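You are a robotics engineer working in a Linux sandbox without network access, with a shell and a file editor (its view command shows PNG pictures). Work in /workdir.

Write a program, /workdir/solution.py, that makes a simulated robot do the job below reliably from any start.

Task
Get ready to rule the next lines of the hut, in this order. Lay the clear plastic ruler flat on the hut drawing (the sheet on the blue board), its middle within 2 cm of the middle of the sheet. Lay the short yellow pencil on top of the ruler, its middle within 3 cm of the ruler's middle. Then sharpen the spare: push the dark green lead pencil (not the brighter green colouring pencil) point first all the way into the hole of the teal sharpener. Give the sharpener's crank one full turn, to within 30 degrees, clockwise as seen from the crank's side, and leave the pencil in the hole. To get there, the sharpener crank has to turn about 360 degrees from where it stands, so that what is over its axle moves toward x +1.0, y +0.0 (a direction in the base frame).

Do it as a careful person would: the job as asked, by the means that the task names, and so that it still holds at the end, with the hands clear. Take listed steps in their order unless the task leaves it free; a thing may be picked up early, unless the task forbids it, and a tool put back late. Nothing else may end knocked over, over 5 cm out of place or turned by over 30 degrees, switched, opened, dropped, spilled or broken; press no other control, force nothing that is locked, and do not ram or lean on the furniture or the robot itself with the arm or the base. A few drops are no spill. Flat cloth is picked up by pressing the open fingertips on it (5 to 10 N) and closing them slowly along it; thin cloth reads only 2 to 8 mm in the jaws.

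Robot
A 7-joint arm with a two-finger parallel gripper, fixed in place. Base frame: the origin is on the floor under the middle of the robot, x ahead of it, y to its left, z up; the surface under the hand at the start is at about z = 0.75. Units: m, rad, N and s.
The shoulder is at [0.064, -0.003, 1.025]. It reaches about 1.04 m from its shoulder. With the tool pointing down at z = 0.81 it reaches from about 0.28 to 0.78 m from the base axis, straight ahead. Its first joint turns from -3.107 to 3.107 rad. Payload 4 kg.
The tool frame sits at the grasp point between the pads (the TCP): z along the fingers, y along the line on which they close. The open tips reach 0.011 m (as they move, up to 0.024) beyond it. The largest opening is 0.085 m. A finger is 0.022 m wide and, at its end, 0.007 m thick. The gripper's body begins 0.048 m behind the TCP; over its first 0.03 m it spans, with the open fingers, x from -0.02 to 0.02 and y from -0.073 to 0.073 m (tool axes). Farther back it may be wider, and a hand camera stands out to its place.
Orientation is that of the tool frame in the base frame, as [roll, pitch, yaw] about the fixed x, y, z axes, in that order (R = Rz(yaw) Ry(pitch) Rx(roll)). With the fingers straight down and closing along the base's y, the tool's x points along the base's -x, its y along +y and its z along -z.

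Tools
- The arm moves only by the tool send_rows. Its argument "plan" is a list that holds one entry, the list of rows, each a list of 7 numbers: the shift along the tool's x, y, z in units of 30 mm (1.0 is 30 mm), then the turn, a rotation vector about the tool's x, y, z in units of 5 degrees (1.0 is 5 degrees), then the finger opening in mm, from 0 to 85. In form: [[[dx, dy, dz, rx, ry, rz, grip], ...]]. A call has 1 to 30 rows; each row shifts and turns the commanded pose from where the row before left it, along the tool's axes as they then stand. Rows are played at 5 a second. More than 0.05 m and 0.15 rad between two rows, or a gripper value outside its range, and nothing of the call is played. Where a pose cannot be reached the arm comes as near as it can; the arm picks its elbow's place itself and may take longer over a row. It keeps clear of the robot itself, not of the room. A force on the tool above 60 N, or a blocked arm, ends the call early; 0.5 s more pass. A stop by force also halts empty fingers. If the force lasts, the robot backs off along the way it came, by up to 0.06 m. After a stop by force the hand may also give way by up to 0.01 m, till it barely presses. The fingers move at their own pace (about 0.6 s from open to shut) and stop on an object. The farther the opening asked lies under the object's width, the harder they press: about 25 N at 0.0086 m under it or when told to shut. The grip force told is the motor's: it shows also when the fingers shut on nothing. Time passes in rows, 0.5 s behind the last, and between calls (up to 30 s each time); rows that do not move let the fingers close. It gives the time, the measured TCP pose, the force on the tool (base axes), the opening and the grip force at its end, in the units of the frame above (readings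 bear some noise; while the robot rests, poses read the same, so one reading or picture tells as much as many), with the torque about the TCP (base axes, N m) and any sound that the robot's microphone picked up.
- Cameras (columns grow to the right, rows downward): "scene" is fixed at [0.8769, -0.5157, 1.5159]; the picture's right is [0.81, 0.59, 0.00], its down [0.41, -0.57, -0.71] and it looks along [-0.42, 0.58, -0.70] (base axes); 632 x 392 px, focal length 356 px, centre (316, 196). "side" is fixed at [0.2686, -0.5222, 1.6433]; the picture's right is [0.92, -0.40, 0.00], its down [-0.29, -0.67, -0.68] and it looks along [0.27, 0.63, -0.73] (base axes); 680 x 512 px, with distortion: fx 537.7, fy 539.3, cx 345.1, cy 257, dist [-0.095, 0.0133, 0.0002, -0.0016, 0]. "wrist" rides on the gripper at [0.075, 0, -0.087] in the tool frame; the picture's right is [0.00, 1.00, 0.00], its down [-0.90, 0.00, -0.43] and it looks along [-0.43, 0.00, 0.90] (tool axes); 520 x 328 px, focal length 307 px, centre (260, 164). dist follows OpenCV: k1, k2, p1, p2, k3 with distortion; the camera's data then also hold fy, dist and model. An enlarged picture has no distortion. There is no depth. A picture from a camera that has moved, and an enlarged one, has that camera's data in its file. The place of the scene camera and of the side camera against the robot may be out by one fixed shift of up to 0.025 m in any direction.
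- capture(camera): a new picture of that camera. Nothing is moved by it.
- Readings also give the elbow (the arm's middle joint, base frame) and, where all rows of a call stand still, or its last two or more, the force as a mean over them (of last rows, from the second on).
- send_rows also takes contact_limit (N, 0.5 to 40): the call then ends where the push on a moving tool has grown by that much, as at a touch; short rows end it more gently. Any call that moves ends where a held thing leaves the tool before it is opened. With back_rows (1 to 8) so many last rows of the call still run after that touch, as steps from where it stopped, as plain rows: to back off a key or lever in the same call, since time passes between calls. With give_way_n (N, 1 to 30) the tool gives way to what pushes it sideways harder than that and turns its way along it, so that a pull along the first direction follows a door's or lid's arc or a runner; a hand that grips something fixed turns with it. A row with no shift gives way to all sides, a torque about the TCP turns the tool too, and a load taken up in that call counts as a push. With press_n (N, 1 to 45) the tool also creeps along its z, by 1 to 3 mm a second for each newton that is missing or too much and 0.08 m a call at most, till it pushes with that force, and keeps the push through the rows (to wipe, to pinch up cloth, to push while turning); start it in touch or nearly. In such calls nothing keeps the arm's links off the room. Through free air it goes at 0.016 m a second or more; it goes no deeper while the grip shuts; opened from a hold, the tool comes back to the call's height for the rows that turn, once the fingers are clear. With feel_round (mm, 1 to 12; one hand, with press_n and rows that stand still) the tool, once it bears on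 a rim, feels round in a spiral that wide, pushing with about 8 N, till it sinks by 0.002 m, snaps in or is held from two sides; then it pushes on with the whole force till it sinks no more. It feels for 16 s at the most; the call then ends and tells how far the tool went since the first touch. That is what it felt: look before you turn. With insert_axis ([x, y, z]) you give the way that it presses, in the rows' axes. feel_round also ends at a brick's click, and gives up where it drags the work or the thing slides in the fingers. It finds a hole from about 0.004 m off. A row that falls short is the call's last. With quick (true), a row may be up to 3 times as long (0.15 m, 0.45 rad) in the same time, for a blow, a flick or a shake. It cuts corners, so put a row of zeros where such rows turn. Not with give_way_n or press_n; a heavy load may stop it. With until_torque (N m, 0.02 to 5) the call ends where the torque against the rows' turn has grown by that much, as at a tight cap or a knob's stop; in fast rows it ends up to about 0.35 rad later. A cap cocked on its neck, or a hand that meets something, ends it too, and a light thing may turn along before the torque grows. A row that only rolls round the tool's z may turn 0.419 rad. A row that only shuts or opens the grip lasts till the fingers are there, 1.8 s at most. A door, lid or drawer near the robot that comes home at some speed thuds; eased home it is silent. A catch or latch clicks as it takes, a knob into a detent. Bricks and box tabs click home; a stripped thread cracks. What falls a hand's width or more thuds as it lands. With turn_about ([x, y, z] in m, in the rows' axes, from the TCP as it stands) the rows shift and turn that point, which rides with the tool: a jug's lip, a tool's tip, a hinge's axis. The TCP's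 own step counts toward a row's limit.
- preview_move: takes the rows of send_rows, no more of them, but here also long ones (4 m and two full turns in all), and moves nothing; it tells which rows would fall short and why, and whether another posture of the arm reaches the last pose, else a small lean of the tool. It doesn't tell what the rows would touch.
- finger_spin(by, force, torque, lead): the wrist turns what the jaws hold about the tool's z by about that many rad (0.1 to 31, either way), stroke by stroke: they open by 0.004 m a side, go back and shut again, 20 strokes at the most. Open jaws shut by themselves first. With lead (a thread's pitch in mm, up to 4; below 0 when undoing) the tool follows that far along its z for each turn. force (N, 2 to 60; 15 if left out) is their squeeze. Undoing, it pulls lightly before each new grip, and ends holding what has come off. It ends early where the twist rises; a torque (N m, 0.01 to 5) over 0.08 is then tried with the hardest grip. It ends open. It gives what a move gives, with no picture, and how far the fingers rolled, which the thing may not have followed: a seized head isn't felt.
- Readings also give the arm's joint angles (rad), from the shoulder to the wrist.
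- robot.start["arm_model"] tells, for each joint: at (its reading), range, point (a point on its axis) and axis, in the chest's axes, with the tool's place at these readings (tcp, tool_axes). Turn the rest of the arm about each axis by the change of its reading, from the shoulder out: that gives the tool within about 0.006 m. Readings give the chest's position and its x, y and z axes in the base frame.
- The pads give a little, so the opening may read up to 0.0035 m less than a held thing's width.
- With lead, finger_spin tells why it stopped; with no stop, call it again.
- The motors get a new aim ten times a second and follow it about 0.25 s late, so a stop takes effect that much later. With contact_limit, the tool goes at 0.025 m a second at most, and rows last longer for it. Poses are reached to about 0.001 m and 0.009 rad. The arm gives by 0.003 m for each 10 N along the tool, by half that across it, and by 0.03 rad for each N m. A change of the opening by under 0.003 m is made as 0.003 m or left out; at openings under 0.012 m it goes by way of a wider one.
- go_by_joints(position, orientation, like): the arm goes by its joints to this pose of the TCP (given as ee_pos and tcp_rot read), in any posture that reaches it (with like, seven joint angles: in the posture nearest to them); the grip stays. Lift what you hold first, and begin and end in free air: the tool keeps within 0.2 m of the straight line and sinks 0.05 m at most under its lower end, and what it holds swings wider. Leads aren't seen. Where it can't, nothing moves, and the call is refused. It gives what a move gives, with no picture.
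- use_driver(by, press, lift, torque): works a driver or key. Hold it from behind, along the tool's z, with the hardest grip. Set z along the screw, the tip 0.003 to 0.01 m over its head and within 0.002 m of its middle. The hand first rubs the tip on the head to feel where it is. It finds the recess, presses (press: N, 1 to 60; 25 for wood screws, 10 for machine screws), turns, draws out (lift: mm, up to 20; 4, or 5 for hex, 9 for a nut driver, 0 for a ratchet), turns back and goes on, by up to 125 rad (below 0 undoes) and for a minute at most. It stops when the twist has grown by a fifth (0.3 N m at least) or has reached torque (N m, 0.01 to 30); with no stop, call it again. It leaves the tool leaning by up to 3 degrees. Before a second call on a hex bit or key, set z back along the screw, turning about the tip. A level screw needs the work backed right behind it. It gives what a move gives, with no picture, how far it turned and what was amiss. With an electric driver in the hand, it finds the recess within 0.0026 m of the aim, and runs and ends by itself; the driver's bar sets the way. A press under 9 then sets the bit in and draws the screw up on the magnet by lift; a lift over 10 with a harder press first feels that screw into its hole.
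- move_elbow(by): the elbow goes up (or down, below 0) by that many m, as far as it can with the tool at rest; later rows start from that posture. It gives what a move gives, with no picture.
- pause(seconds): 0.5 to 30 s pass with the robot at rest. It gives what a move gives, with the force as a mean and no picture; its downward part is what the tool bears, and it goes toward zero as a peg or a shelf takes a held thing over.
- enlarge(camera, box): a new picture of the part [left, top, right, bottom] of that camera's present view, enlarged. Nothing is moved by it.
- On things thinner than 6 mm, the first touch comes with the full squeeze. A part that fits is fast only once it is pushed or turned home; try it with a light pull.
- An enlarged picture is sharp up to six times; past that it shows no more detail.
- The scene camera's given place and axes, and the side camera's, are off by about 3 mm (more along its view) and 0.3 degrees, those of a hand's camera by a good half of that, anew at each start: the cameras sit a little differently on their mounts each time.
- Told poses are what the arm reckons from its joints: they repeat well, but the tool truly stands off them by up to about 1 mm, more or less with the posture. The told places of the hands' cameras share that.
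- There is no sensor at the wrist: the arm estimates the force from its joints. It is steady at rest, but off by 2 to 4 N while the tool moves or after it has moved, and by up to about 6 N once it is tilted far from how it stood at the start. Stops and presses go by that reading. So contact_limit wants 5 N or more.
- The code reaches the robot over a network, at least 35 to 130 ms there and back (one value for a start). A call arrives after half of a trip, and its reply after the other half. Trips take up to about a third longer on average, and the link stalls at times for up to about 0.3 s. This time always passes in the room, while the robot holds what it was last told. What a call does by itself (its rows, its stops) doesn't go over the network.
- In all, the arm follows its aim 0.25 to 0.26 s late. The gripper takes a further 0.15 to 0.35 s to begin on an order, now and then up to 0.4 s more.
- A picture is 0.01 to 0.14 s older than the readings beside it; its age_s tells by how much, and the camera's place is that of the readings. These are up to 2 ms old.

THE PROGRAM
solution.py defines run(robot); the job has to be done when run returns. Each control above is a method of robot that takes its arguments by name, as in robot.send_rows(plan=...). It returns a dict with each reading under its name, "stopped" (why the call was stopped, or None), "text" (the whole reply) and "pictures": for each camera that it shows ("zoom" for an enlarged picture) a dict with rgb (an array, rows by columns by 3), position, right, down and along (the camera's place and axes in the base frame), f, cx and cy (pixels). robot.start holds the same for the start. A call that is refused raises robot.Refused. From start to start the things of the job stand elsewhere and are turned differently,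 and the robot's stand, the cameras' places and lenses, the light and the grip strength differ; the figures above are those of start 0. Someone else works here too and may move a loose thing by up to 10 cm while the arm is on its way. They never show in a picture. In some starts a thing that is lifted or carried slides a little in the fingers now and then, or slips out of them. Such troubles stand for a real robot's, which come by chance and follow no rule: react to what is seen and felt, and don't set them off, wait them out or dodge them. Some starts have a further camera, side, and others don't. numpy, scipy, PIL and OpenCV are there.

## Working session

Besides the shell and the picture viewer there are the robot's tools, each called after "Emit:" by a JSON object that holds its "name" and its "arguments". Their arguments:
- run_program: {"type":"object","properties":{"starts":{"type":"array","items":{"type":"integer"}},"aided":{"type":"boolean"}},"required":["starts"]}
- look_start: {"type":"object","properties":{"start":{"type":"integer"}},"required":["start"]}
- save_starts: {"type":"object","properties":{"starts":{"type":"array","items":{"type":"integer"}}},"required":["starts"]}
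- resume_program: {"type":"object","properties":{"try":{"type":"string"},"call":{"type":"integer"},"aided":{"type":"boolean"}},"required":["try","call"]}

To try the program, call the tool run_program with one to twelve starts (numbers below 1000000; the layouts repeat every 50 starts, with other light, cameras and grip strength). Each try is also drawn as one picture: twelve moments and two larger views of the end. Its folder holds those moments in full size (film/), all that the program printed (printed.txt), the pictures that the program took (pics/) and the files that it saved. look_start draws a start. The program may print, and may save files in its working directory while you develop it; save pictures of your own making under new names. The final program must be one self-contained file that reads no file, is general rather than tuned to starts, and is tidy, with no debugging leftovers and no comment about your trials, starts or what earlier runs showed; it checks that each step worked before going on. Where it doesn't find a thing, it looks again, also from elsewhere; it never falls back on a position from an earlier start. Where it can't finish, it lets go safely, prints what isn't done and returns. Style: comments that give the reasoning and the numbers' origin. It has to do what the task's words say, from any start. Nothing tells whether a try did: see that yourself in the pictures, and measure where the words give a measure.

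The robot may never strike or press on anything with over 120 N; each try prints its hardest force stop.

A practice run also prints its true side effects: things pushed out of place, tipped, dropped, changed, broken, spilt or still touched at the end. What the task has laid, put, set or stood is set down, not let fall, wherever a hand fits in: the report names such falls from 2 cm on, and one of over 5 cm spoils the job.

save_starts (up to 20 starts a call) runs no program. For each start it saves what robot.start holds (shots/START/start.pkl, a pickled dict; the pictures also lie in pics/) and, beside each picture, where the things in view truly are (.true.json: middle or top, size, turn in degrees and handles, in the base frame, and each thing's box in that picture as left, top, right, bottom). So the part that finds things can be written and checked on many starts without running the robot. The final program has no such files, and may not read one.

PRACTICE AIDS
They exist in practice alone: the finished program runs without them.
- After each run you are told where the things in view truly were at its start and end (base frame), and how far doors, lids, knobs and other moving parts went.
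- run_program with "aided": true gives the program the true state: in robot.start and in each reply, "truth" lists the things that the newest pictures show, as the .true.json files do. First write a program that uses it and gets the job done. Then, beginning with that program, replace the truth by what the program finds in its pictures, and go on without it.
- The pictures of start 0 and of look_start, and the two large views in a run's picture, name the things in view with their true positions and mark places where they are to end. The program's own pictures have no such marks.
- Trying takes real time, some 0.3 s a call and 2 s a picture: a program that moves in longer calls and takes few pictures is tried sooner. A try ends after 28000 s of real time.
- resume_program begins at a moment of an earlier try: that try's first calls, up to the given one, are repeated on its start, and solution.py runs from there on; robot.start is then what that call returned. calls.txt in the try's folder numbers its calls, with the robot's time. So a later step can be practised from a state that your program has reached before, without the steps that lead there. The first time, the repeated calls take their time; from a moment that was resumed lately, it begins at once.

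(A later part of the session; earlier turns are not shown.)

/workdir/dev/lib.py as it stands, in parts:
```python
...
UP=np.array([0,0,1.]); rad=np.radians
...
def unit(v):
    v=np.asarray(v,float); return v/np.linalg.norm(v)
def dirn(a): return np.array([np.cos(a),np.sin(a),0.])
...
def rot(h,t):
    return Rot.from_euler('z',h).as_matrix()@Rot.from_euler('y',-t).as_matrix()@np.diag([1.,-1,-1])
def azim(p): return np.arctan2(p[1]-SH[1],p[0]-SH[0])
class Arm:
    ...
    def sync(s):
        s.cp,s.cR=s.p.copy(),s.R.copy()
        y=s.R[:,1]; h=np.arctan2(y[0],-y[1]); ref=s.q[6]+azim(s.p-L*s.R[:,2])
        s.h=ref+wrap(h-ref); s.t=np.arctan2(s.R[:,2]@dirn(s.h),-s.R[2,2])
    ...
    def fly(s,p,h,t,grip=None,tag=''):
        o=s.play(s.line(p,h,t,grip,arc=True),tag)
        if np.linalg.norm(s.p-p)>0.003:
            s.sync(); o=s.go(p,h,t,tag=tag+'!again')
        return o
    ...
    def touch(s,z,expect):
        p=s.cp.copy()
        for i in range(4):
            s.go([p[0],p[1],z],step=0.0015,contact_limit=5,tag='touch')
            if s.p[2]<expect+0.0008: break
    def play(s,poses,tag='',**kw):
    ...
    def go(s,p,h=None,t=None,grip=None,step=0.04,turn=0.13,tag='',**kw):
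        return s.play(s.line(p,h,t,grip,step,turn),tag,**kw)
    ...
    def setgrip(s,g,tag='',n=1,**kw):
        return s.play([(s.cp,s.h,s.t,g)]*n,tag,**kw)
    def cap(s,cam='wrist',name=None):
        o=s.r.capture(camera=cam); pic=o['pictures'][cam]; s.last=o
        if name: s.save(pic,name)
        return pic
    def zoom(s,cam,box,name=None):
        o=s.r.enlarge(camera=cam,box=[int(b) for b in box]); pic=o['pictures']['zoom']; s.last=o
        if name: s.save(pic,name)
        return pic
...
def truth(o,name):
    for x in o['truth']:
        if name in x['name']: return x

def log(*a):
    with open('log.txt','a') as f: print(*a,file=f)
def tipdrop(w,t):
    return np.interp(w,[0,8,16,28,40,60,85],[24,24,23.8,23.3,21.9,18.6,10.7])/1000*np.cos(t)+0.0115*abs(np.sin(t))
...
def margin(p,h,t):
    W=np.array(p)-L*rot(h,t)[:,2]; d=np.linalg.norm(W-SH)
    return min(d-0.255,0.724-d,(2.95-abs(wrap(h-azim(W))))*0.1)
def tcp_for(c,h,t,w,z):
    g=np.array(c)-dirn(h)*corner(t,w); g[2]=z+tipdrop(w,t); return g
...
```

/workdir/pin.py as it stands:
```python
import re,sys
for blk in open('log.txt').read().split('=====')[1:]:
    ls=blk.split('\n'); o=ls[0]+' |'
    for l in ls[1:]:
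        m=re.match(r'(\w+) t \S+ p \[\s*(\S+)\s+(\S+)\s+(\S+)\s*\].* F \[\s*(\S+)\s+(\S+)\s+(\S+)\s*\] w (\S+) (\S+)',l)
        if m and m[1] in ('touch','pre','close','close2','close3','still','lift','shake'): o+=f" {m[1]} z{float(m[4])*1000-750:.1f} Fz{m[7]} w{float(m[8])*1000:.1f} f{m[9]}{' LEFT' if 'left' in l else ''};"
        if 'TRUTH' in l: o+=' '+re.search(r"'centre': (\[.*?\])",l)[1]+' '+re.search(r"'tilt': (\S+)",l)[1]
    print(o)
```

```bash
cd /workdir && for d in runs/00[4-9]* runs/01[0-2]*; do if grep -q ===== $d/log.txt 2>/dev/null; then echo "## $d"; (cd $d; python3 ../../pin.py | cut -c1-210 | head -12); fi; done
```

```text
## runs/007_start0
 0 0 18 | touch z22.5 Fz0.4 w36.3 f0.0; close z24.9 Fz4.9 w18.3 f2.7; still z24.9 Fz4.9 w18.3 f2.1; lift z62.6 Fz-0.3 w17.5 f0.0; [0.433, 0.156, 0.751] 0,
 0 1.5 18 | touch z22.8 Fz2.1 w35.5 f0.4; pre z22.8 Fz4.2 w35.5 f0.4; close z25.3 Fz1.3 w17.5 f0.5 LEFT; still z25.3 Fz0.9 w17.5 f0.1; lift z65.1 Fz-0.4 w17.5 f0.0; [0.433, 0.155, 0.751] 0,
 0 1.5 0 | touch z23.4 Fz1.7 w29.6 f0.2; pre z22.8 Fz3.2 w35.9 f0.3; close z24.8 Fz7.5 w0.0 f5.4; still z24.8 Fz7.5 w0.0 f5.3; lift z43.5 Fz-0.6 w0.0 f0.1 LEFT; [0.433, 0.154, 0.751] 0,
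 15 1.5 18 | touch z24.7 Fz1.1 w35.1 f0.0; pre z24.7 Fz3.2 w35.1 f0.4; close z27.4 Fz0.7 w17.5 f0.1 LEFT; still z27.4 Fz-0.4 w17.5 f0.0; lift z67.5 Fz-0.3 w17.5 f0.1; [0.433, 0.153, 0.751] 0,
 15 3 18 | touch z24.7 Fz0.7 w35.5 f0.1; pre z24.6 Fz7.2 w35.9 f0.4; close z26.9 Fz11. w14.4 f3.5; still z27.3 Fz0.3 w17.9 f0.0 LEFT; lift z67.1 Fz1. w17.9 f0.0; [0.433, 0.147, 0.751] 0,
 30 3 18 | touch z25.3 Fz2.6 w35.1 f0.2; pre z25.2 Fz8.7 w35.1 f0.9; close z26.5 Fz12.8 w19.9 f0.0; still z27.2 Fz0.4 w19.1 f0.0 LEFT; lift z67.4 Fz-0.4 w17.5 f0.0; [0.435, 0.146, 0.751] 0,
 30 3 25 | touch z25.0 Fz3. w37.4 f0.6; pre z25.2 Fz9.8 w34.7 f0.0; close z25.6 Fz10.7 w28.5 f0.1; still z26.5 Fz3.6 w25.7 f0.1 LEFT; lift z66.3 Fz-2.2 w25.7 f0.0; [0.436, 0.144, 0.751] 0,
 30 5 18 | touch z25.1 Fz1.5 w35.1 f0.6; pre z25.0 Fz14.1 w35.5 f1.5; close z26.9 Fz18.7 w14.8 f5.7; still z26.8 Fz17.8 w14.8 f2.6; lift z44.7 Fz-0.1 w16.0 f0.0 LEFT; [0.435, 0.144, 0.751] 0,
 30 0 25 | touch z25.2 Fz0.7 w34.7 f0.1; close z25.9 Fz0.9 w26.1 f1.8; still z25.9 Fz1.1 w26.1 f1.6; lift z64.5 Fz-0.6 w26.1 f1.3; [0.435, 0.143, 0.79] 0,
## runs/008_start0
 0 0 27 | touch z23.8 Fz1.9 w34.3 f0.2; close z24.3 Fz0. w27.3 f0.2; still z24.3 Fz0.9 w27.3 f0.1; lift z43.9 Fz0.8 w27.3 f0.1; [0.4, 0.07, 0.751] 0,
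 0 0 26 | touch z23.0 Fz1.6 w33.1 f0.1; close z23.5 Fz1.4 w26.5 f0.0; still z23.5 Fz1.6 w26.5 f0.1; lift z43.3 Fz-1.7 w26.5 f0.0; [0.399, 0.07, 0.751] 0,
 0 0 25 | touch z23.0 Fz1.3 w33.1 f0.1; close z23.8 Fz2.9 w25.7 f1.0; still z23.8 Fz2.7 w25.7 f0.8; lift z43.4 Fz-2. w25.4 f0.1; [0.399, 0.071, 0.751] 0,
 0 0 24 | touch z22.9 Fz1. w33.1 f0.0; close z24.0 Fz1.7 w24.6 f0.4; still z24.0 Fz1.8 w24.6 f0.7; lift z43.3 Fz0.6 w24.2 f0.1; [0.399, 0.071, 0.751] 0,
 0 0 23 | touch z23.1 Fz0.3 w33.1 f0.1; close z24.5 Fz3.9 w23.0 f0.0; still z24.4 Fz3.5 w23.0 f0.1; lift z43.9 Fz-1. w23.0 f0.2; [0.399, 0.071, 0.751] 0,
 0 0 22 | touch z23.3 Fz1.3 w33.1 f0.0; close z24.3 Fz2.2 w22.6 f1.6; still z24.3 Fz2.2 w22.6 f1.8; lift z43.3 Fz0.9 w22.2 f0.0; [0.399, 0.071, 0.751] 0,
 30 0 27 | touch z25.4 Fz0.8 w33.1 f0.0; close z25.8 Fz2.1 w27.3 f0.1; still z25.8 Fz2.1 w27.3 f0.3; lift z45.5 Fz-0.7 w27.3 f0.1; [0.399, 0.071, 0.751] 0,
 30 0 26 | touch z25.4 Fz0.4 w33.1 f0.0; close z25.8 Fz1.5 w26.5 f0.2; still z25.8 Fz1.6 w26.5 f1.0; lift z45.4 Fz-0.5 w26.5 f0.0; [0.399, 0.071, 0.751] 0,
 30 0 25 | touch z25.7 Fz2.6 w33.1 f0.0; close z26.1 Fz2. w26.1 f1.6; still z26.1 Fz2.1 w26.1 f1.4; lift z45.6 Fz-0.2 w26.1 f1.5; [0.399, 0.071, 0.77] 0,
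 30 0 24 | touch z25.8 Fz5.6 w28.1 f0.1; close z27.1 Fz6.1 w17.5 f1.0; still z26.8 Fz5.3 w23.8 f0.0; lift z45.3 Fz-0.4 w23.8 f0.0; [0.397, 0.075, 0.751] 0,
 30 0 23 | touch z25.8 Fz3.6 w28.1 f0.6; close z27.2 Fz2.1 w22.6 f0.0 LEFT; still z27.2 Fz1.4 w22.6 f0.1; lift z47.3 Fz-1.4 w22.6 f0.0; [0.398, 0.071, 0.751] 0,
 30 0 22 | touch z26.5 Fz0.8 w32.8 f0.0; close z27.1 Fz0.7 w21.8 f0.0; still z27.1 Fz0.7 w21.8 f0.0; lift z47.2 Fz-0.3 w21.8 f0.0; [0.398, 0.073, 0.751] 0,
## runs/010_start4
 0 0 25 | touch z23.3 Fz1.6 w33.2 f0.0; close z23.9 Fz2. w25.2 f0.0; lift z35.8 Fz-0.3 w25.2 f0.1; [0.425, 0.496, 0.751] 0,
 0 0 24 | touch z23.5 Fz1.6 w33.2 f0.1; close z24.4 Fz1.9 w24.5 f0.3; lift z35.3 Fz-0.3 w24.5 f0.1; [0.425, 0.496, 0.751] 0,
 0 0 23 | touch z23.4 Fz0.6 w33.7 f0.3; close z24.7 Fz2.3 w23.6 f0.0; lift z34.9 Fz0. w23.6 f0.1; [0.425, 0.496, 0.751] 0,
 0 0 21 | touch z23.2 Fz1.1 w33.7 f0.3; close z25.2 Fz2.8 w21.6 f0.1; lift z35.1 Fz-0.6 w21.6 f0.1; [0.425, 0.495, 0.751] 0,
 0 0.6 25 | touch z23.3 Fz2.2 w33.7 f0.1; pre z23.3 Fz3.6 w33.7 f0.1; close z24.5 Fz4.2 w24.0 f1.8; lift z34.9 Fz0.8 w23.6 f0.1; [0.424, 0.495, 0.751] 0,
 0 0.6 24 | touch z23.4 Fz1.3 w33.7 f0.2; pre z23.4 Fz2.7 w33.7 f0.0; close z24.4 Fz4.8 w24.5 f0.4; lift z34.9 Fz0.2 w24.5 f0.0; [0.423, 0.495, 0.751] 0,
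 0 0.6 23 | touch z23.2 Fz2.1 w33.2 f0.3; pre z23.2 Fz2.7 w33.2 f0.1; close z24.7 Fz4.2 w23.1 f0.0; lift z34.8 Fz-0.3 w23.1 f0.0; [0.424, 0.494, 0.751] 0,
 0 0.6 21 | touch z23.2 Fz1.7 w33.2 f0.0; pre z23.2 Fz2.9 w33.2 f0.1; close z24.9 Fz4.5 w21.6 f1.1; lift z34.9 Fz-0.4 w21.3 f0.1; [0.424, 0.494, 0.751] 0,
 15 0 25 | touch z25.3 Fz0.7 w33.2 f0.2; close z27.4 Fz0.8 w25.2 f0.1 LEFT; lift z39.8 Fz-0.8 w25.2 f0.0; [0.423, 0.498, 0.751] 0,
 15 0 24 | touch z25.4 Fz1.1 w33.2 f0.4; close z27.5 Fz0.4 w24.5 f0.1 LEFT; lift z39.2 Fz-0.2 w24.5 f0.1; [0.424, 0.495, 0.751] 0,
 15 0 23 | touch z25.4 Fz1.1 w33.7 f0.0; close z27.5 Fz1.3 w22.8 f0.2 LEFT; lift z40.0 Fz-0.1 w22.8 f0.1; [0.425, 0.492, 0.751] 0,
 15 0 21 | touch z25.4 Fz0.8 w32.8 f0.1; close z27.1 Fz-0.9 w21.3 f0.1 LEFT; lift z39.6 Fz0.5 w21.3 f0.1; [0.426, 0.493, 0.751] 0,
## runs/011_start2
 8 0.6 26.2 | pre z24.7 Fz0.6 w29.6 f0.0; close z24.9 Fz-0.5 w26.3 f1.3 LEFT; lift z37.2 Fz-0.2 w26.3 f0.7; shake z37.3 Fz-0.9 w26.3 f1.3; [0.399, 0.182, 0.763] 1,
 8 0.6 25.8 | pre z24.5 Fz1.1 w29.6 f0.7; close z25.0 Fz3.1 w25.9 f5.9; lift z35.5 Fz-1.6 w25.9 f5.3; shake z36.1 Fz-1.5 w25.2 f4.3; [0.399, 0.182, 0.762] 0,
 8 0.6 25.4 | pre z24.5 Fz0.8 w30.0 f0.5; close z25.0 Fz3.3 w25.9 f3.9; lift z35.6 Fz-2. w25.5 f2.9; shake z36.1 Fz-2.9 w25.2 f2.6; [0.399, 0.181, 0.762] 0,
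 8 0.6 25.0 | pre z24.6 Fz2.5 w30.0 f0.8; close z26.0 Fz1.4 w25.2 f0.0 LEFT; lift z38.4 Fz-0.8 w25.2 f0.1; [0.399, 0.175, 0.751] 0,
 8 0.6 24.5 | pre z24.6 Fz0.2 w29.6 f0.1; close z25.2 Fz-0.1 w25.2 f1.0 LEFT; lift z37.2 Fz-1. w24.8 f0.1; [0.399, 0.175, 0.751] 0,
 8 1.3 26.2 | pre z24.7 Fz1.2 w30.0 f0.1; close z25.0 Fz4.1 w25.9 f4.7; lift z34.7 Fz-0.6 w25.9 f3.8; shake z35.0 Fz-0.6 w25.5 f3.6; [0.399, 0.175, 0.761] 0,
 8 1.3 25.8 | pre z24.7 Fz0.2 w29.2 f0.2; close z25.0 Fz4.5 w25.5 f5.4; lift z35.1 Fz-1.3 w25.2 f4.2; shake z35.1 Fz-1.8 w25.2 f4.3; [0.399, 0.175, 0.761] 0,
 8 1.3 25.4 | pre z24.7 Fz0.1 w29.6 f0.0; close z24.9 Fz4.4 w25.9 f5.1; lift z35.1 Fz-1.7 w25.5 f3.9; shake z35.2 Fz-1.3 w25.5 f2.9; [0.399, 0.175, 0.761] 0,
 8 1.3 25.0 | pre z24.6 Fz-0.2 w30.0 f0.0; close z24.8 Fz4. w25.9 f4.7; lift z34.8 Fz-1.6 w25.5 f3.8; shake z35.7 Fz-1.2 w25.5 f2.9; [0.398, 0.175, 0.761] 0,
 8 1.3 24.5 | pre z24.6 Fz-0.2 w29.2 f0.2; close z24.8 Fz4.5 w26.3 f15.9; lift z31.8 Fz-0.5 w24.4 f0.0 LEFT; [0.398, 0.177, 0.751] 0,
 15 0.6 26.2 | pre z25.5 Fz0.7 w28.9 f0.5; close z25.8 Fz2.1 w25.2 f5.5; lift z36.4 Fz-2.2 w26.6 f0.1; [0.397, 0.176, 0.751] 0,
 15 0.6 25.8 | pre z25.4 Fz0. w30.0 f0.3; close z25.7 Fz2.3 w25.9 f4.2; lift z37.0 Fz-0.7 w25.9 f3.6; shake z36.8 Fz-1.1 w25.5 f3.6; [0.398, 0.175, 0.762] 0,
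```

```bash
cd /workdir && cat > dev/e10.py <<'E'
def run(robot):
    a=Arm(robot)
    R=truth(robot.start,'ruler'); c=np.array(R['centre'])
    t0=rad(-8); t1=rad(18)
    a.fly([c[0],c[1],0.82],rad(R['yaw']),t0,grip=60,tag='look'); a.cap('wrist')
    a.go([c[0],c[1],0.79],tag='look'); a.cap('wrist'); a.go([c[0],c[1],0.82],tag='look'); a.cap('scene'); a.cap('wrist'); a.o=a.last
    for k,gw in enumerate((26.1,25.6,25.1,24.6)*2):
        R=truth(a.o,'ruler') or R; c=np.array(R['centre']); h=rad(R['yaw']); h+=np.pi*round((a.h-h)/np.pi)
        log('=====',gw)
        A=c+dirn(h)*(0.011 if k<4 else -0.03); A[2]=0.75
        at=lambda t,z: A+UP*z-rot(h,t)@[0.011,0,0.0233]
        g=at(t0,0)
        a.go(g+[0,0,0.006],h,t0,grip=36,tag='over'); a.touch(g[2]-0.005,g[2]); a.setgrip(29.6,'pre'); a.go(a.cp-[0,0,0.001],tag='press'); a.setgrip(gw,'close')
        g2=a.p.copy(); off=g2-g; top=0.022*np.sin(t1)+0.001
        a.play([(at(t0,0.001)+off,a.h,t0,gw)]+[(at(t0+(t1-t0)*x,0.001+(top-0.001)*x)+off,a.h,t0+(t1-t0)*x,gw) for x in np.linspace(0,1,9)[1:]],'still')
        a.setgrip(19,'close2')
        a.go(a.cp+[0,0,0.02],step=0.005,tag='lift'); log('TRUTH',truth(a.o,'ruler'))
        a.go(a.cp-[0,0,0.02],step=0.01,tag='down'); a.setgrip(36,'open'); a.go(a.cp+[0,0,0.005],tag='up')
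E
cat dev/lib.py dev/e10.py > solution.py
```

```text
(no output)
```

Emit:
{"name": "run_program", "arguments": {"starts": [6,19,44], "aided": true}}

```text
start 6: the program ran to its end; ended at 134 s after 95 calls; force stops 0; side effects: none; picture: runs/015_start6/film.png
truly, at the start (base frame, m): clear ruler middle [0.342, 0.417, 0.751], turned 0.0 degrees; green writing pad top [0.61, 0.398, 0.763], turned -90.0 degrees; short yellow pencil middle [0.236, 0.53, 0.754], turned -90.0 degrees; green soft lead pencil middle [0.345, -0.243, 0.754], turned -135.0 degrees; hole of the pencil sharpener top [0.6, -0.296, 0.824], turned -90.0 degrees; sharpener crank middle [0.6, -0.347, 0.8], turned to 0.0 degrees (shut 0.0, open 360.0); long set square middle [0.549, -0.166, 0.751], turned -86.0 degrees; shavings drawer middle [0.6, -0.286, 0.768], slid to 0.0 (shut 0.0, open 0.05)
truly, at the end (base frame, m): clear ruler middle [0.346, 0.417, 0.751], turned 3.0 degrees; green writing pad top [0.61, 0.398, 0.763], turned -90.0 degrees; short yellow pencil middle [0.236, 0.53, 0.754], turned -90.0 degrees; green soft lead pencil middle [0.345, -0.243, 0.754], turned -135.0 degrees; hole of the pencil sharpener top [0.6, -0.296, 0.824], turned -90.0 degrees; sharpener crank middle [0.6, -0.347, 0.8], turned to 0.0 degrees (shut 0.0, open 360.0); drawing of the hut middle [0.605, 0.4, 0.763], its own corners [[0.71, 0.251, 0.763], [0.71, 0.548, 0.763], [0.5, 0.548, 0.763], [0.5, 0.251, 0.763]], 100% lying open; green writing pad middle [0.61, 0.398, 0.761], turned 93.0 degrees; blue lap board middle [0.618, 0.399, 0.755], turned 91.0 degrees; white eraser middle [0.53, 0.145, 0.756], turned -65.0 degrees; art brush middle [0.515, 0.8, 0.755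], turned -91.0 degrees
truly, parts that move: sharpener crank turns from 0 (shut) to 360 (open) degrees: 0 at the start, 0 to 0 on the way, 0 at the end; shavings drawer slides from 0 (shut) to 50 (open) mm: 0 at the start, 0 to 0 on the way, 0 at the end

start 19: the program ran to its end; ended at 136 s after 95 calls; force stops 0; side effects: none; picture: runs/015_start19/film.png
truly, at the start (base frame, m): clear ruler middle [0.259, 0.599, 0.751], turned 0.0 degrees; green writing pad top [0.61, 0.548, 0.763], turned -90.0 degrees; short yellow pencil middle [0.444, 0.464, 0.754], turned -90.0 degrees; green soft lead pencil middle [0.324, 0.07, 0.754], turned 76.0 degrees; hole of the pencil sharpener top [0.6, -0.146, 0.824], turned -90.0 degrees; sharpener crank middle [0.6, -0.197, 0.8], turned to 0.0 degrees (shut 0.0, open 360.0); long set square middle [0.549, -0.016, 0.751], turned -86.0 degrees; shavings drawer middle [0.6, -0.136, 0.768], slid to 0.0 (shut 0.0, open 0.05); even-sided set square middle [0.633, 0.114, 0.751], turned -86.0 degrees; green wax crayon middle [0.783, -0.036, 0.759], turned 0.0 degrees; brown wax crayon middle [0.783, -0.082, 0.759], turned 2.0 degrees; blue wax crayon middle [0.787, -0.059, 0.759], turned -2.0 degrees; red wax crayon middle [0.783, 0.01, 0.759], turned -2.0 degrees; yellow wax crayon middle [0.787, -0.013, 0.759], turned 2.0 degrees; pink wax crayon middle [0.787, -0.105, 0.759], turned 0.0 degrees; orange crayon tray middle [0.785, -0.05, 0.757], turned -90.0 degrees
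truly, at the end (base frame, m): clear ruler middle [0.319, 0.554, 0.751], turned 3.0 degrees; green writing pad top [0.61, 0.548, 0.763], turned -90.0 degrees; short yellow pencil middle [0.444, 0.464, 0.754], turned -90.0 degrees; green soft lead pencil middle [0.324, 0.07, 0.754], turned 76.0 degrees; hole of the pencil sharpener top [0.6, -0.146, 0.824], turned -90.0 degrees; sharpener crank middle [0.6, -0.197, 0.8], turned to 0.0 degrees (shut 0.0, open 360.0); drawing of the hut middle [0.605, 0.55, 0.763], its own corners [[0.71, 0.401, 0.763], [0.71, 0.698, 0.763], [0.5, 0.698, 0.763], [0.5, 0.401, 0.763]], 100% lying open; green writing pad middle [0.61, 0.548, 0.761], turned 93.0 degrees; blue lap board middle [0.618, 0.549, 0.755], turned 91.0 degrees; white eraser middle [0.53, 0.295, 0.756], turned -65.0 degrees
truly, parts that move: sharpener crank turns from 0 (shut) to 360 (open) degrees: 0 at the start, 0 to 0 on the way, 0 at the end; shavings drawer slides from 0 (shut) to 50 (open) mm: 0 at the start, 0 to 0 on the way, 0 at the end

start 44: the program ran to its end; ended at 131 s after 95 calls; force stops 0; side effects: none; picture: runs/015_start44/film.png
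truly, at the start (base frame, m): clear ruler middle [0.285, 0.171, 0.751], turned 0.0 degrees; green writing pad top [0.61, 0.398, 0.763], turned -90.0 degrees; short yellow pencil middle [0.393, 0.336, 0.754], turned -90.0 degrees; green soft lead pencil middle [0.258, -0.109, 0.754], turned -42.0 degrees; hole of the pencil sharpener top [0.6, -0.296, 0.824], turned -90.0 degrees; sharpener crank middle [0.6, -0.347, 0.8], turned to 0.0 degrees (shut 0.0, open 360.0)
truly, at the end (base frame, m): clear ruler middle [0.277, 0.151, 0.751], turned 0.0 degrees; green writing pad top [0.61, 0.398, 0.763], turned -90.0 degrees; short yellow pencil middle [0.393, 0.336, 0.754], turned -90.0 degrees; green soft lead pencil middle [0.258, -0.109, 0.754], turned -42.0 degrees; hole of the pencil sharpener top [0.6, -0.296, 0.824], turned -90.0 degrees; sharpener crank middle [0.6, -0.347, 0.8], turned to 0.0 degrees (shut 0.0, open 360.0); right table drawer middle [0.415, -0.03, 0.647], slid to 0.0 (shut 0.0, open 0.32); white eraser middle [0.53, 0.145, 0.756], turned -65.0 degrees; protractor middle [0.636, 0.097, 0.751], turned -98.0 degrees; even-sided set square middle [0.633, -0.035, 0.751], turned -86.0 degrees; long set square middle [0.549, -0.166, 0.751], turned -86.0 degrees; drawing of the hut middle [0.605, 0.4, 0.763], its own corners [[0.71, 0.252, 0.763], [0.71, 0.549, 0.763], [0.5, 0.548, 0.763], [0.5, 0.251, 0.763]], 100% lying open; green writing pad middle [0.61, 0.398, 0.761], turned 93.0 degrees
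truly, parts that move: sharpener crank turns from 0 (shut) to 360 (open) degrees: 0 at the start, 0 to 0 on the way, 0 at the end; right table drawer slides from 0 (shut) to 320 (open) mm: 0 at the start, 0 to 0 on the way, 0 at the end
```

```bash
cd /workdir && for d in runs/015*; do echo "## $d"; (cd $d; python3 ../../pin.py | cut -c1-250 | sed 's/touch[^;]*;//g'); done
```

```text
## runs/015_start19
 26.1 |  pre z24.9 Fz2.9 w29.2 f0.3; close z25.1 Fz5.6 w26.5 f0.1; still z27.5 Fz1.7 w26.5 f0.1; close2 z27.4 Fz1.7 w19.1 f0.0; lift z46.9 Fz1.6 w19.1 f0.0; [0.316, 0.554, 0.751] 0,
 25.6 |  pre z24.8 Fz3.2 w29.7 f0.9; close z25.3 Fz3.7 w26.5 f0.0; still z27.3 Fz1. w26.0 f0.0; close2 z27.6 Fz2.4 w19.1 f0.0; lift z47.3 Fz0.7 w19.1 f0.0; [0.316, 0.554, 0.751] 0,
 25.1 |  pre z25.0 Fz3.7 w29.9 f0.0; close z25.5 Fz5.7 w25.5 f0.0; still z28.5 Fz0.9 w25.3 f0.0; close2 z27.4 Fz2.3 w19.1 f0.1; lift z47.7 Fz0.9 w19.1 f0.0; [0.317, 0.555, 0.751] 0,
 24.6 |  pre z25.2 Fz2.4 w29.7 f0.1; close z25.5 Fz5.4 w25.5 f1.1; still z27.2 Fz0.8 w25.3 f0.1; close2 z27.5 Fz1.2 w19.1 f0.3; lift z47.3 Fz0.2 w19.1 f0.0; [0.317, 0.554, 0.751] 0,
 26.1 |  pre z24.8 Fz3.2 w29.9 f0.1; close z25.6 Fz4.4 w26.0 f0.1 LEFT; still z27.7 Fz1. w26.0 f0.1; close2 z27.7 Fz1.9 w19.1 f0.1; lift z47.3 Fz1.1 w19.1 f0.0; [0.318, 0.554, 0.751] 0,
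 25.6 |  pre z24.7 Fz3.4 w29.9 f0.3; close z25.3 Fz6.3 w25.3 f0.1; still z27.2 Fz2.3 w25.3 f0.0; close2 z27.4 Fz2.5 w19.6 f0.5; lift z48.0 Fz0.6 w19.1 f0.0; [0.319, 0.554, 0.751] 0,
 25.1 |  pre z25.0 Fz3.5 w29.7 f0.1; close z25.8 Fz4.9 w24.8 f0.4; still z27.3 Fz2. w25.3 f0.2; close2 z28.6 Fz1.4 w18.9 f0.0; lift z48.1 Fz1.4 w19.1 f0.1; [0.319, 0.554, 0.751] 0,
 24.6 |  pre z24.9 Fz3. w29.9 f0.1; close z25.9 Fz6.6 w21.6 f2.6; still z27.8 Fz2.5 w24.4 f0.1; close2 z27.7 Fz2.5 w18.9 f0.1; lift z47.9 Fz0.4 w18.9 f0.0; [0.32, 0.554, 0.751] 0,
## runs/015_start44
 26.1 |  pre z25.3 Fz3.3 w29.3 f0.2; close z25.5 Fz7.4 w25.9 f6.2; still z26.8 Fz2.1 w26.4 f0.0 LEFT; close2 z26.9 Fz1.2 w19.2 f0.0; lift z47.2 Fz1.6 w19.2 f0.1; [0.284, 0.169, 0.751] 0,
 25.6 |  pre z25.1 Fz4.1 w29.3 f0.0; close z25.5 Fz7.6 w25.7 f5.5; still z28.5 Fz0.7 w26.4 f0.1; close2 z28.6 Fz0.9 w19.2 f0.0; lift z48.0 Fz1.2 w19.2 f0.1; [0.284, 0.168, 0.751] 0,
 25.1 |  pre z25.2 Fz5.2 w29.3 f0.3; close z25.5 Fz7.5 w25.7 f5.8; still z27.5 Fz1.3 w23.3 f0.1; close2 z27.5 Fz1.4 w19.2 f0.1; lift z47.9 Fz0.5 w19.2 f0.1; [0.278, 0.16, 0.751] 0,
 24.6 |  pre z25.2 Fz3.8 w29.3 f0.9; close z26.4 Fz4.7 w24.5 f0.9 LEFT; still z28.6 Fz0.5 w24.0 f0.1; close2 z29.3 Fz-0.1 w19.2 f0.0; lift z49.6 Fz0.8 w19.2 f0.2; [0.278, 0.155, 0.751] 0,
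 26.1 |  pre z25.2 Fz2.3 w30.0 f0.0; close z25.5 Fz6.5 w25.9 f4.1; still z27.5 Fz0.8 w24.0 f0.1 LEFT; close2 z27.5 Fz0.2 w19.2 f0.0; lift z47.4 Fz0.4 w19.2 f0.0; [0.278, 0.154, 0.751] 0,
 25.6 |  pre z25.2 Fz5.7 w29.3 f0.0; close z25.5 Fz8.1 w25.7 f5.1; still z28.1 Fz1.4 w26.4 f0.1 LEFT; close2 z27.7 Fz0. w19.2 f0.0; lift z48.1 Fz1.3 w19.2 f0.0; [0.278, 0.153, 0.751] 0,
 25.1 |  pre z25.4 Fz3.9 w29.3 f0.0; close z25.7 Fz2.2 w26.4 f2.6 LEFT; still z28.2 Fz0.9 w25.2 f0.1; close2 z28.2 Fz0.9 w19.2 f0.1; lift z47.3 Fz0.7 w19.2 f0.0; [0.278, 0.151, 0.751] 0,
 24.6 |  pre z25.4 Fz4.6 w29.3 f0.1; close z25.4 Fz8. w25.9 f12.8; still z26.8 Fz0.6 w24.7 f0.0 LEFT; close2 z26.9 Fz1.4 w18.7 f0.0; lift z47.0 Fz0.6 w18.7 f0.1; [0.277, 0.151, 0.751] 0,
## runs/015_start6
 26.1 |  pre z24.7 Fz1.8 w29.1 f0.4; close z26.4 Fz9.7 w17.2 f0.5; still z28.4 Fz0.2 w25.5 f0.2; close2 z28.5 Fz0.2 w18.7 f0.0; lift z49.1 Fz0.2 w18.7 f0.1; [0.343, 0.421, 0.751] 0,
 25.6 |  pre z24.8 Fz1. w29.6 f0.2; close z25.4 Fz4.9 w23.9 f4.9; still z27.3 Fz-0.3 w26.0 f0.1 LEFT; close2 z27.4 Fz-0.3 w18.7 f0.0; lift z47.6 Fz-1.6 w18.7 f0.0; [0.344, 0.421, 0.751] 0,
 25.1 |  pre z24.7 Fz3. w29.1 f0.1; close z26.1 Fz0.3 w25.5 f0.0 LEFT; still z28.2 Fz0.3 w25.5 f0.1; close2 z28.3 Fz0.2 w19.5 f0.1; lift z48.3 Fz-0.1 w19.5 f0.1; [0.344, 0.426, 0.751] 0,
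 24.6 |  pre z24.8 Fz2.5 w29.6 f0.0; close z26.2 Fz6.9 w21.3 f3.0; still z28.0 Fz-0.1 w24.4 f0.1 LEFT; close2 z28.0 Fz-0.1 w19.2 f0.1; lift z48.8 Fz-0.7 w19.2 f0.0; [0.344, 0.427, 0.751] 0,
 26.1 |  pre z24.9 Fz2.2 w29.1 f0.1; close z25.1 Fz3.7 w26.5 f0.7; still z27.3 Fz0.2 w26.5 f0.1; close2 z27.5 Fz1.8 w19.2 f0.2; lift z47.3 Fz0.1 w19.2 f0.0; [0.344, 0.427, 0.751] 0,
 25.6 |  pre z24.7 Fz1.5 w29.1 f0.0; close z24.6 Fz4.6 w33.5 f3.3; still z25.3 Fz0.8 w26.0 f0.0 LEFT; close2 z26.3 Fz3.8 w18.7 f0.0; lift z45.7 Fz-1.5 w18.7 f0.0; [0.345, 0.421, 0.751] 0,
 25.1 |  pre z24.7 Fz3.2 w29.9 f0.1; close z26.6 Fz0.8 w25.2 f0.0 LEFT; still z29.1 Fz1.1 w25.2 f0.1; close2 z28.0 Fz1.5 w19.2 f0.0; lift z48.6 Fz-1.2 w19.2 f0.1; [0.346, 0.415, 0.751] 0,
 24.6 |  pre z24.8 Fz2.2 w29.9 f0.1; close z25.9 Fz1. w24.4 f0.0 LEFT; still z27.3 Fz0.6 w24.4 f0.1; close2 z27.6 Fz1.8 w18.7 f0.6; lift z48.4 Fz0.5 w18.5 f0.1; [0.347, 0.417, 0.751] 0,
```

```bash
cd /workdir && cat > dev/e11.py <<'E'
def run(robot):
    a=Arm(robot)
    T={n:truth(robot.start,n) for n in ['ruler','yellow','green soft','hole','crank','pad']}
    ax=unit(T['crank']['axis']); hn=np.arctan2(ax[1],ax[0]); dx=dirn(hn-np.pi/2)
    S=np.array(T['pad']['top'])-0.005*dx+0.002*ax; edge=np.array(T['pad']['top'])@dx-0.41
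    def now(n):
        t=truth(a.o,n) or T[n]; T[n]=t; return np.array(t['centre']),rad(t['yaw'])
    def Z(name,box=(0,0,520,328)): a.zoom('wrist',box,name)
    for k in range(4):
        c,y=now('ruler'); h=y+np.pi*round((hn-np.pi/2-y)/np.pi); u=dirn(h); g=c+0.045*u; g[2]=0.752+0.024
        a.fly(g+[0,0,0.085],h,0,grip=85,tag='rlook'); Z(f'ru{k}a')
        if np.linalg.norm(now('ruler')[0]-c)>0.003: continue
        a.go(g+[0,0,0.008],grip=8,step=0.02,tag='rlow'); Z(f'ru{k}b')
        if np.linalg.norm(now('ruler')[0]-c)>0.003: a.go(a.cp+[0,0,0.06]); continue
        break
    hs=azim(S); best=None
    for yy in np.arange(0.05,0.7,0.01):
        for td in range(-20,25,2):
            t=rad(td); cc=(edge+0.03)*dx+yy*ax
            if margin(tcp_for(cc-0.064*u,h,t,28,0.747),h,t)>0.005 and margin(tcp_for(S-0.064*dirn(hs),hs,t,28,0.763),hs,t)>0.003:
                cost=abs(yy-c@ax)+0.002*abs(td)
                if best is None or cost<best[0]: best=(cost,cc,t)
    _,cc,t=best; log('plan',c,cc,np.degrees(t))
    a.touch(g[2]-0.005,g[2]); d=cc-c; d[2]=0
    a.setgrip(8,'press',n=2,press_n=7); a.sync()
    a.go(a.cp+d,step=0.01,press_n=7,tag='DRAG'); a.sync(); Z('ru_dragged')
    a.go(a.cp+[0,0,0.02],step=0.01,tag='up')
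    c,y=now('ruler'); h=y+np.pi*round((h-y)/np.pi); u=dirn(h)
    g=tcp_for(c-0.064*u,h,t,28,0.7465) if t else c-0.064*u+[0,0,0.7465+0.0233-0.751]
    a.fly(g+[0,0,0.07],h,t,grip=60,tag='overend'); Z('ru_end')
    a.go(g+[0,0,0.012],grip=40,step=0.02,tag='low'); a.go(g,step=0.003,contact_limit=5,tag='down'); a.setgrip(0,'CLOSE'); a.setgrip(0,'still',n=2)
    a.go(a.cp+[0,0,0.024],step=0.006,tag='lift'); Z('ru_held')
    gs=g-c+S; gs=S+Rot.from_euler('z',hs-h).apply(g-c); gs[2]=a.cp[2]
    a.go(gs,hs,t,step=0.025,turn=0.1,tag='carry'); Z('ru_over')
    z=0.763+tipdrop(28,t); a.touch(z-0.004,z); a.go([*a.cp[:2],a.p[2]+0.001],tag='ease'); a.setgrip(36,'open'); a.go(a.cp+[0,0,0.01],step=0.005,tag='up'); a.go(a.cp+[0,0,0.06],grip=85,step=0.03,tag='up'); Z('ru_laid')
E
cat dev/lib.py dev/e11.py > solution.py
```

```text
(no output)
```

Emit:
{"name": "run_program", "arguments": {"starts": [6,19,44,12], "aided": true}}

```text
start 6: the program ran to its end; ended at 40 s after 28 calls; force stops 0; side effects: none; picture: runs/016_start6/film.png
truly, at the start (base frame, m): clear ruler middle [0.342, 0.417, 0.751], turned 0.0 degrees; green writing pad top [0.61, 0.398, 0.763], turned -90.0 degrees; short yellow pencil middle [0.236, 0.53, 0.754], turned -90.0 degrees; green soft lead pencil middle [0.345, -0.243, 0.754], turned -135.0 degrees; hole of the pencil sharpener top [0.6, -0.296, 0.824], turned -90.0 degrees; sharpener crank middle [0.6, -0.347, 0.8], turned to 0.0 degrees (shut 0.0, open 360.0); long set square middle [0.549, -0.166, 0.751], turned -86.0 degrees; shavings drawer middle [0.6, -0.286, 0.768], slid to 0.0 (shut 0.0, open 0.05)
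truly, at the end (base frame, m): clear ruler middle [0.604, 0.402, 0.764], turned 37.0 degrees; green writing pad top [0.61, 0.398, 0.763], turned -90.0 degrees; short yellow pencil middle [0.236, 0.53, 0.754], turned -90.0 degrees; green soft lead pencil middle [0.345, -0.243, 0.754], turned -135.0 degrees; hole of the pencil sharpener top [0.6, -0.296, 0.824], turned -90.0 degrees; sharpener crank middle [0.6, -0.347, 0.8], turned to 0.0 degrees (shut 0.0, open 360.0); drawing of the hut middle [0.606, 0.401, 0.763], its own corners [[0.712, 0.253, 0.763], [0.709, 0.55, 0.763], [0.499, 0.548, 0.763], [0.502, 0.251, 0.763]], 100% lying open; green writing pad middle [0.61, 0.398, 0.761], turned 93.0 degrees; blue lap board middle [0.618, 0.399, 0.755], turned 91.0 degrees; white eraser middle [0.53, 0.145, 0.756], turned -65.0 degrees; protractor middle [0.636, 0.097, 0.751], turned -98.0 degrees; blank sheet of paper middle [0.865, 0.37, 0.75], its own corners [[0.756, 0.516, 0.75], [0.764, 0.219, 0.75], [0.974, 0.224, 0.75], [0.966, 0.521, 0.75]], 100% lying open; dish of green paint middle [0.84, 0.615, 0.759], turned -90.0 degrees; even-sided set square middle [0.633, -0.036, 0.751], turned -86.0 degrees; red coloured pencil middle [0.735, 0.019, 0.758], turned 89.0 degrees; dish of red paint middle [0.8, 0.675, 0.759], turned -90.0 degrees
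truly, parts that move: sharpener crank turns from 0 (shut) to 360 (open) degrees: 0 at the start, 0 to 0 on the way, 0 at the end; shavings drawer slides from 0 (shut) to 50 (open) mm: 0 at the start, 0 to 0 on the way, 0 at the end

start 19: the program ran to its end; ended at 39 s after 29 calls; force stops 0; side effects: none; picture: runs/016_start19/film.png
truly, at the start (base frame, m): clear ruler middle [0.259, 0.599, 0.751], turned 0.0 degrees; green writing pad top [0.61, 0.548, 0.763], turned -90.0 degrees; short yellow pencil middle [0.444, 0.464, 0.754], turned -90.0 degrees; green soft lead pencil middle [0.324, 0.07, 0.754], turned 76.0 degrees; hole of the pencil sharpener top [0.6, -0.146, 0.824], turned -90.0 degrees; sharpener crank middle [0.6, -0.197, 0.8], turned to 0.0 degrees (shut 0.0, open 360.0); long set square middle [0.549, -0.016, 0.751], turned -86.0 degrees; shavings drawer middle [0.6, -0.136, 0.768], slid to 0.0 (shut 0.0, open 0.05); even-sided set square middle [0.633, 0.114, 0.751], turned -86.0 degrees; green wax crayon middle [0.783, -0.036, 0.759], turned 0.0 degrees; brown wax crayon middle [0.783, -0.082, 0.759], turned 2.0 degrees; blue wax crayon middle [0.787, -0.059, 0.759], turned -2.0 degrees; red wax crayon middle [0.783, 0.01, 0.759], turned -2.0 degrees; yellow wax crayon middle [0.787, -0.013, 0.759], turned 2.0 degrees; pink wax crayon middle [0.787, -0.105, 0.759], turned 0.0 degrees; orange crayon tray middle [0.785, -0.05, 0.757], turned -90.0 degrees
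truly, at the end (base frame, m): clear ruler middle [0.606, 0.548, 0.764], turned 45.0 degrees; green writing pad top [0.61, 0.548, 0.763], turned -90.0 degrees; short yellow pencil middle [0.444, 0.464, 0.754], turned -90.0 degrees; green soft lead pencil middle [0.324, 0.07, 0.754], turned 76.0 degrees; hole of the pencil sharpener top [0.6, -0.146, 0.824], turned -90.0 degrees; sharpener crank middle [0.6, -0.197, 0.8], turned to 0.0 degrees (shut 0.0, open 360.0); drawing of the hut middle [0.605, 0.55, 0.763], its own corners [[0.71, 0.401, 0.763], [0.71, 0.698, 0.763], [0.5, 0.698, 0.763], [0.5, 0.401, 0.763]], 100% lying open; green writing pad middle [0.61, 0.548, 0.761], turned 93.0 degrees; blue lap board middle [0.618, 0.549, 0.755], turned 91.0 degrees; white eraser middle [0.53, 0.295, 0.756], turned -65.0 degrees; protractor middle [0.636, 0.247, 0.751], turned -98.0 degrees; blank sheet of paper middle [0.865, 0.52, 0.75], its own corners [[0.756, 0.666, 0.75], [0.764, 0.369, 0.75], [0.974, 0.374, 0.75], [0.966, 0.671, 0.75]], 100% lying open; even-sided set square middle [0.633, 0.114, 0.751], turned -86.0 degrees; red coloured pencil middle [0.735, 0.169, 0.758], turned 89.0 degrees; dish of green paint middle [0.84, 0.765, 0.759], turned -90.0 degrees; orange coloured pencil middle [0.754, 0.162, 0.758], turned 90.0 degrees
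truly, parts that move: sharpener crank turns from 0 (shut) to 360 (open) degrees: 0 at the start, 0 to 0 on the way, 0 at the end; shavings drawer slides from 0 (shut) to 50 (open) mm: 0 at the start, 0 to 0 on the way, 0 at the end

start 44: the program ran to its end; ended at 47 s after 33 calls; force stops 0; side effects: none; picture: runs/016_start44/film.png
truly, at the start (base frame, m): clear ruler middle [0.285, 0.171, 0.751], turned 0.0 degrees; green writing pad top [0.61, 0.398, 0.763], turned -90.0 degrees; short yellow pencil middle [0.393, 0.336, 0.754], turned -90.0 degrees; green soft lead pencil middle [0.258, -0.109, 0.754], turned -42.0 degrees; hole of the pencil sharpener top [0.6, -0.296, 0.824], turned -90.0 degrees; sharpener crank middle [0.6, -0.347, 0.8], turned to 0.0 degrees (shut 0.0, open 360.0)
truly, at the end (base frame, m): clear ruler middle [0.605, 0.4, 0.764], turned 37.0 degrees; green writing pad top [0.61, 0.398, 0.763], turned -90.0 degrees; short yellow pencil middle [0.393, 0.336, 0.754], turned -90.0 degrees; green soft lead pencil middle [0.258, -0.109, 0.754], turned -42.0 degrees; hole of the pencil sharpener top [0.6, -0.296, 0.824], turned -90.0 degrees; sharpener crank middle [0.6, -0.347, 0.8], turned to 0.0 degrees (shut 0.0, open 360.0); drawing of the hut middle [0.605, 0.4, 0.763], its own corners [[0.71, 0.251, 0.763], [0.711, 0.548, 0.763], [0.501, 0.548, 0.763], [0.5, 0.251, 0.763]], 100% lying open; green writing pad middle [0.61, 0.398, 0.761], turned 93.0 degrees; blue lap board middle [0.618, 0.399, 0.755], turned 91.0 degrees; white eraser middle [0.53, 0.145, 0.756], turned -65.0 degrees; protractor middle [0.636, 0.097, 0.751], turned -98.0 degrees; blank sheet of paper middle [0.865, 0.37,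 0.75], its own corners [[0.756, 0.516, 0.75], [0.764, 0.219, 0.75], [0.974, 0.224, 0.75], [0.966, 0.521, 0.75]], 100% lying open; dish of green paint middle [0.84, 0.615, 0.759], turned -90.0 degrees; even-sided set square middle [0.633, -0.035, 0.751], turned -86.0 degrees; red coloured pencil middle [0.735, 0.019, 0.758], turned 89.0 degrees; dish of red paint middle [0.8, 0.675, 0.759], turned -90.0 degrees
truly, parts that move: sharpener crank turns from 0 (shut) to 360 (open) degrees: 0 at the start, 0 to 0 on the way, 0 at the end; right table drawer slides from 0 (shut) to 320 (open) mm: 0 at the start, 0 to 0 on the way, 0 at the end

start 12: the program ran to its end; ended at 37 s after 26 calls; force stops 0; side effects: blank sheet on the floor; lap board was pushed out of place; drawing was pushed out of place; blank sheet was pushed out of place; picture: runs/016_start12/film.png
truly, at the start (base frame, m): clear ruler middle [0.605, -0.035, 0.751], turned -45.0 degrees; green writing pad top [0.924, -0.008, 0.763], turned -135.0 degrees; short yellow pencil middle [0.87, 0.241, 0.754], turned -135.0 degrees; green soft lead pencil middle [0.417, -0.163, 0.754], turned 137.0 degrees; hole of the pencil sharpener top [0.427, -0.492, 0.824], turned -135.0 degrees; sharpener crank middle [0.391, -0.528, 0.8], turned to 0.0 degrees (shut 0.0, open 360.0); long set square middle [0.483, -0.364, 0.751], turned -131.0 degrees; shavings drawer middle [0.434, -0.485, 0.768], slid to 0.0 (shut 0.0, open 0.05); even-sided set square middle [0.635, -0.331, 0.751], turned -131.0 degrees; green wax crayon middle [0.634, -0.544, 0.759], turned -45.0 degrees; red wax crayon middle [0.667, -0.511, 0.759], turned -47.0 degrees; yellow wax crayon middle [0.653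, -0.53, 0.759], turned -43.0 degrees; blue wax crayon middle [0.621, -0.563, 0.759], turned -47.0 degrees; brown wax crayon middle [0.602, -0.576, 0.759], turned -43.0 degrees; orange crayon tray middle [0.626, -0.555, 0.757], turned -135.0 degrees; pink wax crayon middle [0.588, -0.595, 0.759], turned -45.0 degrees
truly, at the end (base frame, m): clear ruler middle [0.921, -0.004, 0.751], turned 0.0 degrees; green writing pad top [1.091, -0.067, 0.763], turned -125.0 degrees; short yellow pencil middle [0.87, 0.241, 0.754], turned -135.0 degrees; green soft lead pencil middle [0.417, -0.163, 0.754], turned 137.0 degrees; hole of the pencil sharpener top [0.427, -0.492, 0.824], turned -135.0 degrees; sharpener crank middle [0.391, -0.528, 0.8], turned to 0.0 degrees (shut 0.0, open 360.0); white eraser middle [0.689, -0.131, 0.756], turned -110.0 degrees; drawing of the hut middle [1.088, -0.062, 0.763], its own corners [[1.089, -0.244, 0.763], [1.259, 0.0, 0.763], [1.087, 0.12, 0.763], [0.917, -0.124, 0.763]], 100% lying open; green writing pad middle [1.091, -0.067, 0.761], turned 58.0 degrees; blue lap board middle [1.1, -0.071, 0.755], turned 56.0 degrees; protractor middle [0.731, -0.24, 0.751], turned -143.0 degrees; even-sided set square middle [0.635, -0.331, 0.751], turned -131.0 degrees; red coloured pencil middle [0.745, -0.365, 0.758], turned 44.0 degrees; dish of red paint middle [1.255, 0.053, 0.759], turned -135.0 degrees; orange coloured pencil middle [0.754, -0.383, 0.758], turned 45.0 degrees; green coloured pencil middle [0.77, -0.394, 0.758], turned 46.0 degrees
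truly, parts that move: sharpener crank turns from 0 (shut) to 360 (open) degrees: 0 at the start, 0 to 0 on the way, 0 at the end; shavings drawer slides from 0 (shut) to 50 (open) mm: 0 at the start, 0 to 0 on the way, 0 at the end
```

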